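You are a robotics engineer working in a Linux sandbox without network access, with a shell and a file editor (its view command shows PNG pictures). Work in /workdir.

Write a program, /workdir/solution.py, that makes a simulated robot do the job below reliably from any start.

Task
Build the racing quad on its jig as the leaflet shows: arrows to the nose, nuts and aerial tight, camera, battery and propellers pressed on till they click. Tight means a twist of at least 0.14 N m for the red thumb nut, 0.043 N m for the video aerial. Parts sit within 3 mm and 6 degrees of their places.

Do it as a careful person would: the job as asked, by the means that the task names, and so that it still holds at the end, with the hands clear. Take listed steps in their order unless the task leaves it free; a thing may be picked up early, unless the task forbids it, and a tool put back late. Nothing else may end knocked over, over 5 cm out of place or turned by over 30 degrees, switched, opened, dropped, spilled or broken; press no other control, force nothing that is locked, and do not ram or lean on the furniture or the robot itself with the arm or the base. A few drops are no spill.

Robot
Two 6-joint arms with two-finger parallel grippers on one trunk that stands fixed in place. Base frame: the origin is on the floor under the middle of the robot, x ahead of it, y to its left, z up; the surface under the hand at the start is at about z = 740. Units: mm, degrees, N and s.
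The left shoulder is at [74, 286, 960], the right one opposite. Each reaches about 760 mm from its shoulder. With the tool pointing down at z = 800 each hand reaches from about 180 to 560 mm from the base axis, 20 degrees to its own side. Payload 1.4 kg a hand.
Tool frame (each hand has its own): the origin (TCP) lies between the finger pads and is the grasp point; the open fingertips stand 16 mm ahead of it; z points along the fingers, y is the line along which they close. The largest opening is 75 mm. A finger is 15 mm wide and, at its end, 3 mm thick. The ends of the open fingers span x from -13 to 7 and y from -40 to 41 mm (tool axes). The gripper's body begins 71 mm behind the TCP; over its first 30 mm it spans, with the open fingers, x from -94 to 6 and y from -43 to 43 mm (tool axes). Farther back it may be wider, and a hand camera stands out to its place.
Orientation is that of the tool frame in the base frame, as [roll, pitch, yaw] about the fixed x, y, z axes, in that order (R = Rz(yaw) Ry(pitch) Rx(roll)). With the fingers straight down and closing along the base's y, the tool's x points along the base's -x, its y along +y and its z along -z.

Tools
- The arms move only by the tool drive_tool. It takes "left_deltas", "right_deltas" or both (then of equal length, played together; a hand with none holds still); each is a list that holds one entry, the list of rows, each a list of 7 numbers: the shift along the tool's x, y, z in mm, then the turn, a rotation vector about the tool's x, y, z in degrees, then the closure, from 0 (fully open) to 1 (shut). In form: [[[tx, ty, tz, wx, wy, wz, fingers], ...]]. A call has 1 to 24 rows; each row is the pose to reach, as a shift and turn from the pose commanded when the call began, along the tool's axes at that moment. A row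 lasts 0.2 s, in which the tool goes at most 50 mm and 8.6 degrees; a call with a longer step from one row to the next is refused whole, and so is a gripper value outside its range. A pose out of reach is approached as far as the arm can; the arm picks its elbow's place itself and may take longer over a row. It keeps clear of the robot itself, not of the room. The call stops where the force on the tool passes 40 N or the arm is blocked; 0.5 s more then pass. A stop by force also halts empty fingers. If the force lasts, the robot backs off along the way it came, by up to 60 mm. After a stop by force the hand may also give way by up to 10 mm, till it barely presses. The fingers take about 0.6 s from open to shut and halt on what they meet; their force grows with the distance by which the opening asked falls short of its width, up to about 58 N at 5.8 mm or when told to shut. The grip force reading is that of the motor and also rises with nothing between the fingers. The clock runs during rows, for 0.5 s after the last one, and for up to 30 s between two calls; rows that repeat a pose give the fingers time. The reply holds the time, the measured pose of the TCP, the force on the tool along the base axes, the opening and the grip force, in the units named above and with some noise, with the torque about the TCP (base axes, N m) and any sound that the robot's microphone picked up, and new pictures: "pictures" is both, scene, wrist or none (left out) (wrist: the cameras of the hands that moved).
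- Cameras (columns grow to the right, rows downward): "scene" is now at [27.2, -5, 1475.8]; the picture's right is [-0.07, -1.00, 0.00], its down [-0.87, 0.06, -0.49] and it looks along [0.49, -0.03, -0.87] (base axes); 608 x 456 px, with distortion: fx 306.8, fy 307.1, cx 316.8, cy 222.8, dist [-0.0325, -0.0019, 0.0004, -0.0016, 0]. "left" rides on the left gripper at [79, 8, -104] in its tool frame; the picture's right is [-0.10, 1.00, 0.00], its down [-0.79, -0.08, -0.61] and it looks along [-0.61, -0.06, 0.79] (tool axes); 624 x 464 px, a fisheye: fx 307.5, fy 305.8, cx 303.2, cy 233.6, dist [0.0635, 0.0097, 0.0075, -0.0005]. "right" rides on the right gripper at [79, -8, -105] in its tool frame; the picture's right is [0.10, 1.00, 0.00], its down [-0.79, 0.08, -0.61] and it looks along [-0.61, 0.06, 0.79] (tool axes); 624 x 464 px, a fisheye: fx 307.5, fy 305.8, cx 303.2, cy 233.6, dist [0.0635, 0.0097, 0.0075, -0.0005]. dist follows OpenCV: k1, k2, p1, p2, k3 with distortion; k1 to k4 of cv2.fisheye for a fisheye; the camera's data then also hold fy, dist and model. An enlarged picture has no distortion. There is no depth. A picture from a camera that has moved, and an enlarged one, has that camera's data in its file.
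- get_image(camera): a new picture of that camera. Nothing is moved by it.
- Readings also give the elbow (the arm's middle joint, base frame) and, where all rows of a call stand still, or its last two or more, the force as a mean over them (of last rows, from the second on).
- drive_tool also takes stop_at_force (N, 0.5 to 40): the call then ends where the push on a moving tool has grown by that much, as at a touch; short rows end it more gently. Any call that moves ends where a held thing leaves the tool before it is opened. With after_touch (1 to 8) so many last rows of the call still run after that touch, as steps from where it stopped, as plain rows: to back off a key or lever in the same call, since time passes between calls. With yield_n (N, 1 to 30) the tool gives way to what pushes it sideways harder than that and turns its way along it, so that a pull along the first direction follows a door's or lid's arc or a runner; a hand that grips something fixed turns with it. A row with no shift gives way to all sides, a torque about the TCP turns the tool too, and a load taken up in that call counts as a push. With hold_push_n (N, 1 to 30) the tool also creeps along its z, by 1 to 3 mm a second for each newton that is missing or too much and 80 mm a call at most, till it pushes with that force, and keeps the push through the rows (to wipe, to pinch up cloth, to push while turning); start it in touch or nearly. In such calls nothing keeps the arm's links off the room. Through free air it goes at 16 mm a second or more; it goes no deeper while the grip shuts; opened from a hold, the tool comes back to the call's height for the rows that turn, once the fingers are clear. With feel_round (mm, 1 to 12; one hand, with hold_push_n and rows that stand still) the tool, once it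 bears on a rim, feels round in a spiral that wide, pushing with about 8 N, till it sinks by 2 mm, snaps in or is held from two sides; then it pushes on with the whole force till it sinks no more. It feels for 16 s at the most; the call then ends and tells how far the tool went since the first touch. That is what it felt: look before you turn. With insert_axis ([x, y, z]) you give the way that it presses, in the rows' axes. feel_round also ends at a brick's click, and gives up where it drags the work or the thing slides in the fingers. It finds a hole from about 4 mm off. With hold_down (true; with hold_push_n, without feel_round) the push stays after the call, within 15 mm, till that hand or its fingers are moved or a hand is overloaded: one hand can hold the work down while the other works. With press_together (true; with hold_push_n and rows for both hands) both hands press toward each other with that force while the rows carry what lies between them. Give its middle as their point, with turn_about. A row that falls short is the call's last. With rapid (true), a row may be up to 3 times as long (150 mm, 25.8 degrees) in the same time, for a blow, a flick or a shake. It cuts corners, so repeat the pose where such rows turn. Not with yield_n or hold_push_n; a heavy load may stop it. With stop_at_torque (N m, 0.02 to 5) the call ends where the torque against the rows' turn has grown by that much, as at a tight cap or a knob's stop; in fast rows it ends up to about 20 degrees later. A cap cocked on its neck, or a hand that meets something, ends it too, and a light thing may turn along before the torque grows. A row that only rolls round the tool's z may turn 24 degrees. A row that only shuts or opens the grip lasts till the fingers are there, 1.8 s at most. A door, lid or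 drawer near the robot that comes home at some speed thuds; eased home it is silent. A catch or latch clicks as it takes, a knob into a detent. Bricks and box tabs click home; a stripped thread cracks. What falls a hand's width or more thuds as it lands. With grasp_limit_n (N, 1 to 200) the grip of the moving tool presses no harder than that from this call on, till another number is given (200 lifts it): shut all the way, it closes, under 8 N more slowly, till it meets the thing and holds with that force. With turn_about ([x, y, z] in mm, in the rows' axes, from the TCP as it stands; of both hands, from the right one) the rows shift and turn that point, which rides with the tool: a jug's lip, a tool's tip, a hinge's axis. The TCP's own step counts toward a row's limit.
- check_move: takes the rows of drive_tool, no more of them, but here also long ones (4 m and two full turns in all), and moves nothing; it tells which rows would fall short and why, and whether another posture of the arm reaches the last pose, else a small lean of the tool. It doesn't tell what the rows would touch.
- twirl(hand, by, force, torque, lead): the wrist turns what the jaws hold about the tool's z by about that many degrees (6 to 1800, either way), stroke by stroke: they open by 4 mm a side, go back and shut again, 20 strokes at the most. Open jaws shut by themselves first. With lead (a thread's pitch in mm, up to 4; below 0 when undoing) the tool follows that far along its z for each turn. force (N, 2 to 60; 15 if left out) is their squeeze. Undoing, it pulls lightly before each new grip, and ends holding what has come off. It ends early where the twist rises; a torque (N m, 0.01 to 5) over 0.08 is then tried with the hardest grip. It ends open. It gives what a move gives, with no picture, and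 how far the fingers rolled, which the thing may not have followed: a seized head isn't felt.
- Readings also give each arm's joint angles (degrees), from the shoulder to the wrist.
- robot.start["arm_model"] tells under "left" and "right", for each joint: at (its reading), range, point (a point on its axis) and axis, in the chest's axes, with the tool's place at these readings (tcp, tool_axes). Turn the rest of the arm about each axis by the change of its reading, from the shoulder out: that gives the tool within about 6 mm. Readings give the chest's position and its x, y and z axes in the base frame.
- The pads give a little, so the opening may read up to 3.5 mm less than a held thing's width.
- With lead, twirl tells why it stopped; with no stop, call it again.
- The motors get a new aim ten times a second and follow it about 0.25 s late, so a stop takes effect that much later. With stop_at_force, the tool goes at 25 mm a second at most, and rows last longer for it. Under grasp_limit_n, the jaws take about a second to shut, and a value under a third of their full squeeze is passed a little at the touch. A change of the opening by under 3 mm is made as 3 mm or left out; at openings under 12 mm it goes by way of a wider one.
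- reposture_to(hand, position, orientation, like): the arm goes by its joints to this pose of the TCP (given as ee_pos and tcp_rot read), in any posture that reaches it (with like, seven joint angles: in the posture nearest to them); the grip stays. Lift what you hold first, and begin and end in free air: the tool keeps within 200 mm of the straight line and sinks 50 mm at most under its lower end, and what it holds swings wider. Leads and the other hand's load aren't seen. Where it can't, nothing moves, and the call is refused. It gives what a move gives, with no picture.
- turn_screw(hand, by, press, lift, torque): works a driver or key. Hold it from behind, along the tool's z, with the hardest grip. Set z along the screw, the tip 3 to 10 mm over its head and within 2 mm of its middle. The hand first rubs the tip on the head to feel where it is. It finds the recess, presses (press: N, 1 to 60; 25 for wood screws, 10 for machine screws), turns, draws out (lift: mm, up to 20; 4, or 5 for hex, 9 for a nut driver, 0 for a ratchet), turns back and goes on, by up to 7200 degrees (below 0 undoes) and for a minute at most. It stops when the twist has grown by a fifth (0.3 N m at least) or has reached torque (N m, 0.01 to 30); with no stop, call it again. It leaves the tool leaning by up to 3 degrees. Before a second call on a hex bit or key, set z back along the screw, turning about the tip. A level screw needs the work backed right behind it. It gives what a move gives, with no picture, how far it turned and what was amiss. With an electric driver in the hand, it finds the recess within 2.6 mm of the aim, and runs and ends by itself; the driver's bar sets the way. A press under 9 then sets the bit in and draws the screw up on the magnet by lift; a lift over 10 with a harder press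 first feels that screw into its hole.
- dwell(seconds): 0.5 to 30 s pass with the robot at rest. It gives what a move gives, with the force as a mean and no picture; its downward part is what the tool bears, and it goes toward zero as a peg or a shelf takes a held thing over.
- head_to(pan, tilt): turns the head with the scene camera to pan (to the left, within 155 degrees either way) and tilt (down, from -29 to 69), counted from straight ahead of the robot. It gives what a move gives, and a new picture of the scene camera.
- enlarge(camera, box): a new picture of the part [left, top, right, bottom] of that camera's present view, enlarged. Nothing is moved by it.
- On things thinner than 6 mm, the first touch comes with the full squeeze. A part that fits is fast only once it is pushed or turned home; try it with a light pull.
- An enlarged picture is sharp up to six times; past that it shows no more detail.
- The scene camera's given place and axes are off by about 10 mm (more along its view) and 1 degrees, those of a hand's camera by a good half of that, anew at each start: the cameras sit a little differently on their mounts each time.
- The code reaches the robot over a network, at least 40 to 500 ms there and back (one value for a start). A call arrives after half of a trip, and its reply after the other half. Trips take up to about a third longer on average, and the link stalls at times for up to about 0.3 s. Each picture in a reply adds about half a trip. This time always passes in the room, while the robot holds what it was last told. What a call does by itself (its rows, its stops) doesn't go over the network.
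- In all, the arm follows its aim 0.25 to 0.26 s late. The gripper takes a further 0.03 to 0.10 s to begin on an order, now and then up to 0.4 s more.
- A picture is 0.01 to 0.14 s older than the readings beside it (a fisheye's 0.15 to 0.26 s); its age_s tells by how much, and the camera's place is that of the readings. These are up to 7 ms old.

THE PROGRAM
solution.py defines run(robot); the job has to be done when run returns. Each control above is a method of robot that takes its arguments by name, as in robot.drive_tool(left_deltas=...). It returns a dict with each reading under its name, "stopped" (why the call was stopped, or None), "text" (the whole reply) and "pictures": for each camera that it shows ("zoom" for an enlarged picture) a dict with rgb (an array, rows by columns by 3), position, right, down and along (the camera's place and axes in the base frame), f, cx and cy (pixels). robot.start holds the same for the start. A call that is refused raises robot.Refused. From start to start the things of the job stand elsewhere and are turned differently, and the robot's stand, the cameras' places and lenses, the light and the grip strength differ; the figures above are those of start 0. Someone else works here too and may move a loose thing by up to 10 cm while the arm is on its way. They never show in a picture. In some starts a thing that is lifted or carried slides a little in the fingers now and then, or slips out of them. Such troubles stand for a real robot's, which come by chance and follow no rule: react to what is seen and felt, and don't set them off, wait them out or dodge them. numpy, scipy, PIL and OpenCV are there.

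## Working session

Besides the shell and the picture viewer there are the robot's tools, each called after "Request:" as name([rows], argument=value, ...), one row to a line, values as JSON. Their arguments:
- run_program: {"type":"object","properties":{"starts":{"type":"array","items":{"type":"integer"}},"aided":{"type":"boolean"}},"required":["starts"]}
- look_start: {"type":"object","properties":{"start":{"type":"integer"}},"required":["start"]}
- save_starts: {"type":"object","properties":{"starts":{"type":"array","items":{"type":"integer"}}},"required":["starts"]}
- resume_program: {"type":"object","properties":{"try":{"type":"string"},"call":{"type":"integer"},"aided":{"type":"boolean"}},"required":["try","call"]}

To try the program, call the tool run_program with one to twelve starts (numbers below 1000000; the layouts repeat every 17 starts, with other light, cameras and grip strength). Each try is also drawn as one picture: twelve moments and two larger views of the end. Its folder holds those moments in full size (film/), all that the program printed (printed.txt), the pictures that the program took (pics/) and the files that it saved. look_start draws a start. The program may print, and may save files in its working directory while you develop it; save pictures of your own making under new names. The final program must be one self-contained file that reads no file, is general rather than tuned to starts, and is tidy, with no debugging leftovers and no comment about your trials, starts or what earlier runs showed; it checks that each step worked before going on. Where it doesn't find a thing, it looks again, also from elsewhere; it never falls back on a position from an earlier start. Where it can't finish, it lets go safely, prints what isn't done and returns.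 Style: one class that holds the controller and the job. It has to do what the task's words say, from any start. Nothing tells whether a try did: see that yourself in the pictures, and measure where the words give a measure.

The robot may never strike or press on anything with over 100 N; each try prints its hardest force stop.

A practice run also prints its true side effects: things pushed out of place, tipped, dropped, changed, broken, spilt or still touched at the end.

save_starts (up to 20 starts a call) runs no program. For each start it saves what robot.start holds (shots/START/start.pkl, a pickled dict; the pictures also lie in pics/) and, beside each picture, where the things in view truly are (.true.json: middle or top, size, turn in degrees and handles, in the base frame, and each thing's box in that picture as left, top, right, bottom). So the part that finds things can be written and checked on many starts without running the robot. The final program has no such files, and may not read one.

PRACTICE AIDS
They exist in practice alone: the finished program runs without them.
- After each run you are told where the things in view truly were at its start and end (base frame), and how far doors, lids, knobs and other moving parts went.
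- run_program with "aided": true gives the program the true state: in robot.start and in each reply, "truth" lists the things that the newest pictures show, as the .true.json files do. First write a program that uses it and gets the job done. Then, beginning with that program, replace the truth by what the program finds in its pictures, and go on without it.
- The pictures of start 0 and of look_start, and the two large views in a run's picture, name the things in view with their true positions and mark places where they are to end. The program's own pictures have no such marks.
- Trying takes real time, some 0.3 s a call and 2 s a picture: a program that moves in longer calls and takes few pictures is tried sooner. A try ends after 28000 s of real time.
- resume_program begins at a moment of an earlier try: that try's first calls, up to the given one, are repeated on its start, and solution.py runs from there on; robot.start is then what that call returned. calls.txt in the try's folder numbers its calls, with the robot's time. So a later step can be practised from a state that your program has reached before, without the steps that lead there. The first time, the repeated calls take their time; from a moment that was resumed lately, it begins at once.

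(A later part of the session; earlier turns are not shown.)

View /workdir/runs/043_start53/film.png

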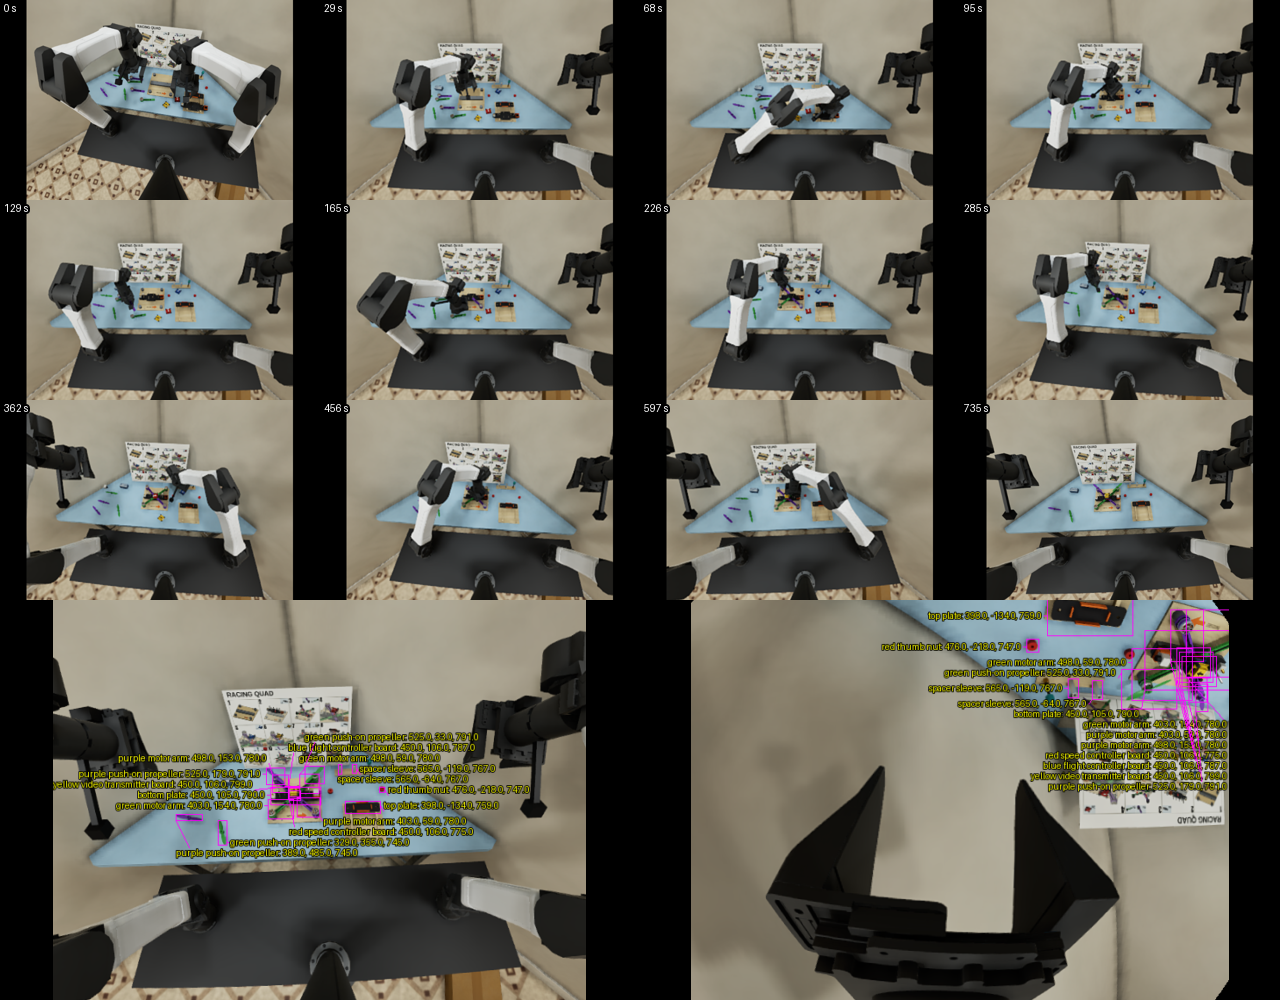

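```bash
cd /workdir && grep -n "self.press(" solution.py; sed -n 2035,2125p solution.py; sed -n 28,40p runs/043_start53/log.txt | cut -c1-200; sed -n 68,92p runs/043_start53/log.txt | cut -c1-200; sed -n 115,131p runs/043_start53/log.txt | cut -c1-200
```

```text
2073:            self.press(arm, force)
            likeliest = biases[np.argmax((norm(biases[:, None, :2] - biases[:, :2]) < 0.9) @ weights)]
            allowance = (likeliest - trailed.clip(-3, 3)) * (1, 1, 0)
        raise Trouble(f"the {seat.name} did not go on")

    def push_home(self, arm, goal, seat, height):
        """Wiggles the part down its guides, and gives the height at which it comes to rest."""
        for depth in (7, 11, 15):
            heights = np.linspace(max(height - 9, 2 - depth), -depth, max(6, int(height / 3)))
            sways = np.linspace(4, 2, len(heights)) * 1j ** np.arange(len(heights))
            tool = goal() @ inverse(arm.grip)
            rows = self.around(arm, shifted(tool, seat.lean * goal()[:3, 0]), np.c_[sways.real, sways.imag, heights])
            self.drive_freely(arm, line(arm.aim, rows[0], 25) + rows[1:] + self.around(arm, tool, [(0, 0, -depth)]))
            height = self.miss_of(arm, goal)[2]
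            if height < RESTS[seat.fastening] + 1.5 and abs(yaw_of(inverse(goal()) @ self.held_pose(arm))) < 3:
                break
        return height

    def press(self, arm, force):
        """Presses the held part straight down, and eases off till it just keeps it there.
        Each joint is commanded past its place by as much as it gives."""
        tool = pose(arm.read[:3, 3], arm.aim[:3, :3])
        posture, rest = posture_of(arm.side, tool), raised(tool, -7)
        give = give_of(arm.side, posture, arm.grip[:3, 3])
        forces = np.r_[np.arange(3, force, 3), force, force, np.arange(force - 5, 0, -5)]
        if self.drive(arm, [*links_of(arm.side, posture + np.outer(forces, give))[0], rest])["stopped"]:
            arm.aim = links_of(arm.side, posture_of(arm.side, arm.read) + FORCE_AFTER_STOP * give)[0]
            self.drive(arm, [rest] * 2)

    def clicked(self):
        return "snap" in self.sounds

    def click(self, arm, height):
        """Presses ever harder till the part clicks, but only once if it seems to rest on a ledge; tells if that is all that can be done."""
        for force in CLICK_FORCES:
            if self.clicked():
                break
            if force > CLICK_FORCES[0] and height > RESTS["click"] + 2:
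                return False
            self.press(arm, force)
        return True

    def find_motor(self, seat):
        """Looks how the motor arm under a seat has swung on its pins; gives that change of its pose."""
        base = self.base_of(seat)
        before = base.T
        for roll in (0, 60, -60):
            arm, tool = vantage(map_space(self.scene, self.walls), self.arms, self.place_of(seat)[:3, 3], roll)
            if arm:
                self.take_turn(arm)
                self.travel(arm, tool, OPEN)
                view = self.look(arm, self.surroundings(base.T, base.form, 40))
                found = seek(view, base, self.scene, spread_of(0.3, 0.3, 0.3, 3), 10)
                if view.placed and found.score > 0.5 and found.seen > 2 * FEW:
                    settle(base, found.T, base.spread)
                    break
        return base.T @ inverse(before)

    def straighten(self, arm, seat):
        """Swings a motor arm, by the propeller on it, to the middle of its play.  A dying sway overcomes the joints' friction."""
        across, rest = self.place_of(seat.base)[:3, 1], pose(arm.read[:3, 3] - UP / 2, arm.aim[:3, :3])
        for _ in range(4):
            miss = self.miss_of(arm, lambda: self.place_of(seat.base) @ seat.T) @ across
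            if abs(miss) < 1:
                break
            rest = shifted(rest, -np.clip(miss, -3, 3) * across)
            self.drive_freely(arm, [shifted(rest, sway * across) for sway in np.linspace(6, 0, 13) * (-1) ** np.arange(13)])

    def put(self, move):
        """Puts the held part on its seat and makes it fast."""
        arm, part, seat = move.arm, move.part, move.seat
        base = self.base_of(seat)
        relative = inverse(base.T) @ move.goal

        def goal():
            return base.T @ relative

        self.sounds, height = "", self.height_on(seat, part)
        try:
            for height in self.landings(arm, goal, seat, height):
                if seat.swings:
                    settle(base, self.place_of(seat.base), base.spread)
                height = self.push_home(arm, goal, seat, height)
                if seat.fastening != "click" or self.click(arm, height):
                    break
            if seat.swings and self.clicked():
                self.straighten(arm, seat)
        except Trouble:
            if not (self.clicked() and arm.held):
                raise
            height = 0.0
        settle(part, raised(goal(), height), spread_of(0.3, 1, 0.3, 1))
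  262 LOOK f884 0.4s tip [-0.1 -0.1 -0.3 -0.   0.1 -0. ] ji85 bopl52 puar68 rebo43 blbo44 yebo66 grar71 ca64 grip [ 0.1 -0.1 -0.1  0.  -0.2  0.1] 
 at [ 3.   0.4  6.   0.1  0.2 -0.2]
 ON
  263 drive r n7  [449.2  43.7 805.9] F [2. 2. 4.] o 18.2 g 40.2  
  264 LOOK f884 1.0s tip [ 0.3  0.1  0.7  0.  -0.  -0. ] ji82 bopl51 puar75 rebo46 blbo42 yebo55 grar70 ca52 grip [-0.1 -0.   0.2 -0.1 -0.3 -0. ] 
 at [-0.2  0.7  1.5  0.1  0.3 -0.7]
 PRESS 22
  265 drive r n14  [448.7  43.5 803.8] F [-3. -3.  1.] o 18.2 g 39.9  heard: snap
  266 drive r n1  [449.9  45.  806.6] F [ 0. -1.  1.] o 35.2 g 0.0  
  267 drive r n5  [451.5  46.6 846.7] F [-3. -2. -1.] o 35.2 g 0.0  
  268 LOOK f821 0.8s tip [ 0.7 -1.1 -0.4  0.   0.1  0.2] ji80 bopl50 puar67 rebo65 blbo48 nu72 grar71 ca72
 seated True [ 0.   0.1  0.6 -0.5  0.8  0.3]
CAMERA DONE
 at [ 1.1  0.2  1.6 -0.6 -0.1  3.2]
  288 drive l n7  [524.4 176.9 802.7] F [-1. -0.  3.] o 12.9 g 39.0  
  289 LOOK f675 0.3s tip [ 0.3  1.7  0.3 -0.1 -0.  -0.3] ji98 bopl53 puar71 yebo84 pupr65 ba88 grip [ 0.  -0.   0.   0.  -0.  -0.1] 
 at [ 1.4  0.1  1.3 -0.5 -0.2  0.9]
 PRESS 22
  290 drive l n14  [525.1 178.  801.3] F [-4.  0.  1.] o 12.9 g 39.8  heard: snap
 STRAIGHTEN
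  291 LOOK f675 0.3s tip [-0.3 -0.4 -0.  -0.   0.   0. ] ji97 bopl54 puar73 yebo78 pupr72 ba87 grip [-0.1 -0.  -0.  -0.  -0.  -0. ] 
 at [ 0.9 -5.4  0.8 -0.2 -0.2 -2.9]
  292 drive l n13  [524.6 178.4 802.1] F [-1.  0. -1.] o 12.9 g 39.3  
  293 LOOK f675 0.2s tip [-0.2 -0.7 -0.2 -0.   0.  -0. ] ji99 bopl55 puar62 yebo70 pupr72 ba85 grip [ 0.  -0.   0.  -0.  -0.1 -0. ] 
 at [ 1.1 -4.7  1.3 -0.5 -0.2 -2.8]
  294 drive l n13  [524.1 179.2 801.5] F [ 1. -1. -0.] o 12.9 g 39.6  
  295 LOOK f675 0.2s tip [ 0.2 -0.5  0.2  0.  -0.  -0.1] ji97 bopl58 puar73 yebo27 pupr69 ba85 grip [-0.  -0.  -0.   0.   0.1 -0. ] 
 at [ 1.  -4.7  0.9 -0.9 -0.1 -2.9]
  296 drive l n13  [523.2 179.9 801.9] F [ 2. -1. -1.] o 12.9 g 39.4  
  297 LOOK f675 0.2s tip [-0.  -0.5  0.2  0.  -0.  -0.1] ji96 bopl60 puar72 yebo17 pupr71 ba86 grip [ 0.  0.  0. -0. -0. -0.] 
 at [ 1.  -4.   1.2 -1.5 -0.1 -2.7]
  298 drive l n13  [522.  180.8 801.9] F [ 0. -1. -1.] o 12.9 g 39.8  
  299 drive l n1  [522.2 179.9 805.2] F [ 3. -2. -0.] o 29.9 g 0.0  
  300 drive l n5  [520.9 180.2 841.7] F [ 0. -0. -0.] o 29.9 g 0.0  
  301 LOOK f564 0.3s tip [ 0.4  1.7 -0.1 -0.1 -0.1 -0.2] ji96 bopl78 puar78 yebo61 pupr80 grar50 ba84
 seated True [ 0.1 -0.1  1.2 -0.2 -0.4  0.8]
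PROP DONE
MOVE 15 done 10 call 301
 ON
  318 drive l n7  [524.5  39.7 803.3] F [0. 0. 4.] o 12.9 g 40.4  
  319 LOOK f803 0.5s tip [ 0.2  0.6  0.2 -0.1  0.  -0.1] ji91 ra100 bopl81 yebo83 grpr55 ae67 nu36 sl85 sl95 grar76 grip [-0.1 -0.   0.1  0.  -0.  -0. ] 
 at [ 2.7  0.2  0.5  0.2 -0.4 -0. ]
 PRESS 22
  320 drive l n14  [524.8  39.  803.1] F [-3.  2.  2.] o 12.9 g 40.2  
 PRESS 30
  321 drive l n17  [524.   38.4 800.6] F [-3.  2.  3.] o 12.9 g 40.3  heard: snap
 STRAIGHTEN
  322 LOOK f800 0.5s tip [ 0.2  0.6  0.1 -0.   0.  -0. ] ji94 ra99 bopl80 yebo74 grpr58 ae64 nu36 sl88 sl95 grar76 grip [-1.1 -0.1 -0.7 -0.2 -0.4 -0. ] SLID
 at [ 3.2  0.8 -0.6  0.3 -0.8  0.5]
  323 drive l n1  [524.1  39.5 801.7] F [-2.  1.  0.] o 29.9 g 0.1  
  324 drive l n4  [522.4  40.4 834. ] F [-1.  0.  0.] o 29.9 g 0.2  
  325 LOOK f583 0.3s tip [-0.4  0.2 -0.3 -0.   0.1 -0. ] ji87 ra98 bopl67 yebo59 grpr69 ae59 nu75 sl83 sl90 grar75 ca64
 seated True [0.1 0.1 1.  0.2 0.1 0.1]
PROP DONE
  326 drive l n4  [521.2  40.6 870.6] F [-0.  0. -1.] o 29.9 g 0.1  
```

```bash
cd /workdir && cmp solution.py /tmp/final_new.py && echo same && diff old/solution_final_038.py solution.py | grep -c '^[<>]' && mkdir -p /tmp/iso && cp solution.py /tmp/iso/ && cd /tmp/iso && python -c "
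import solution, inspect
print(inspect.getsource(solution.run))" && grep -nE "^(import|from) " solution.py && grep -cE "open\(|json|pickle|truth|np\.load|imread|imwrite" solution.py
```

```text
same
12
def run(robot):
    QuadBuilder(robot).run()

8:from copy import copy
9:from itertools import product
10:from types import SimpleNamespace as Record
12:import cv2
13:import numpy as np
14:from scipy.spatial import ConvexHull
15:from scipy.spatial.transform import Rotation
0
```

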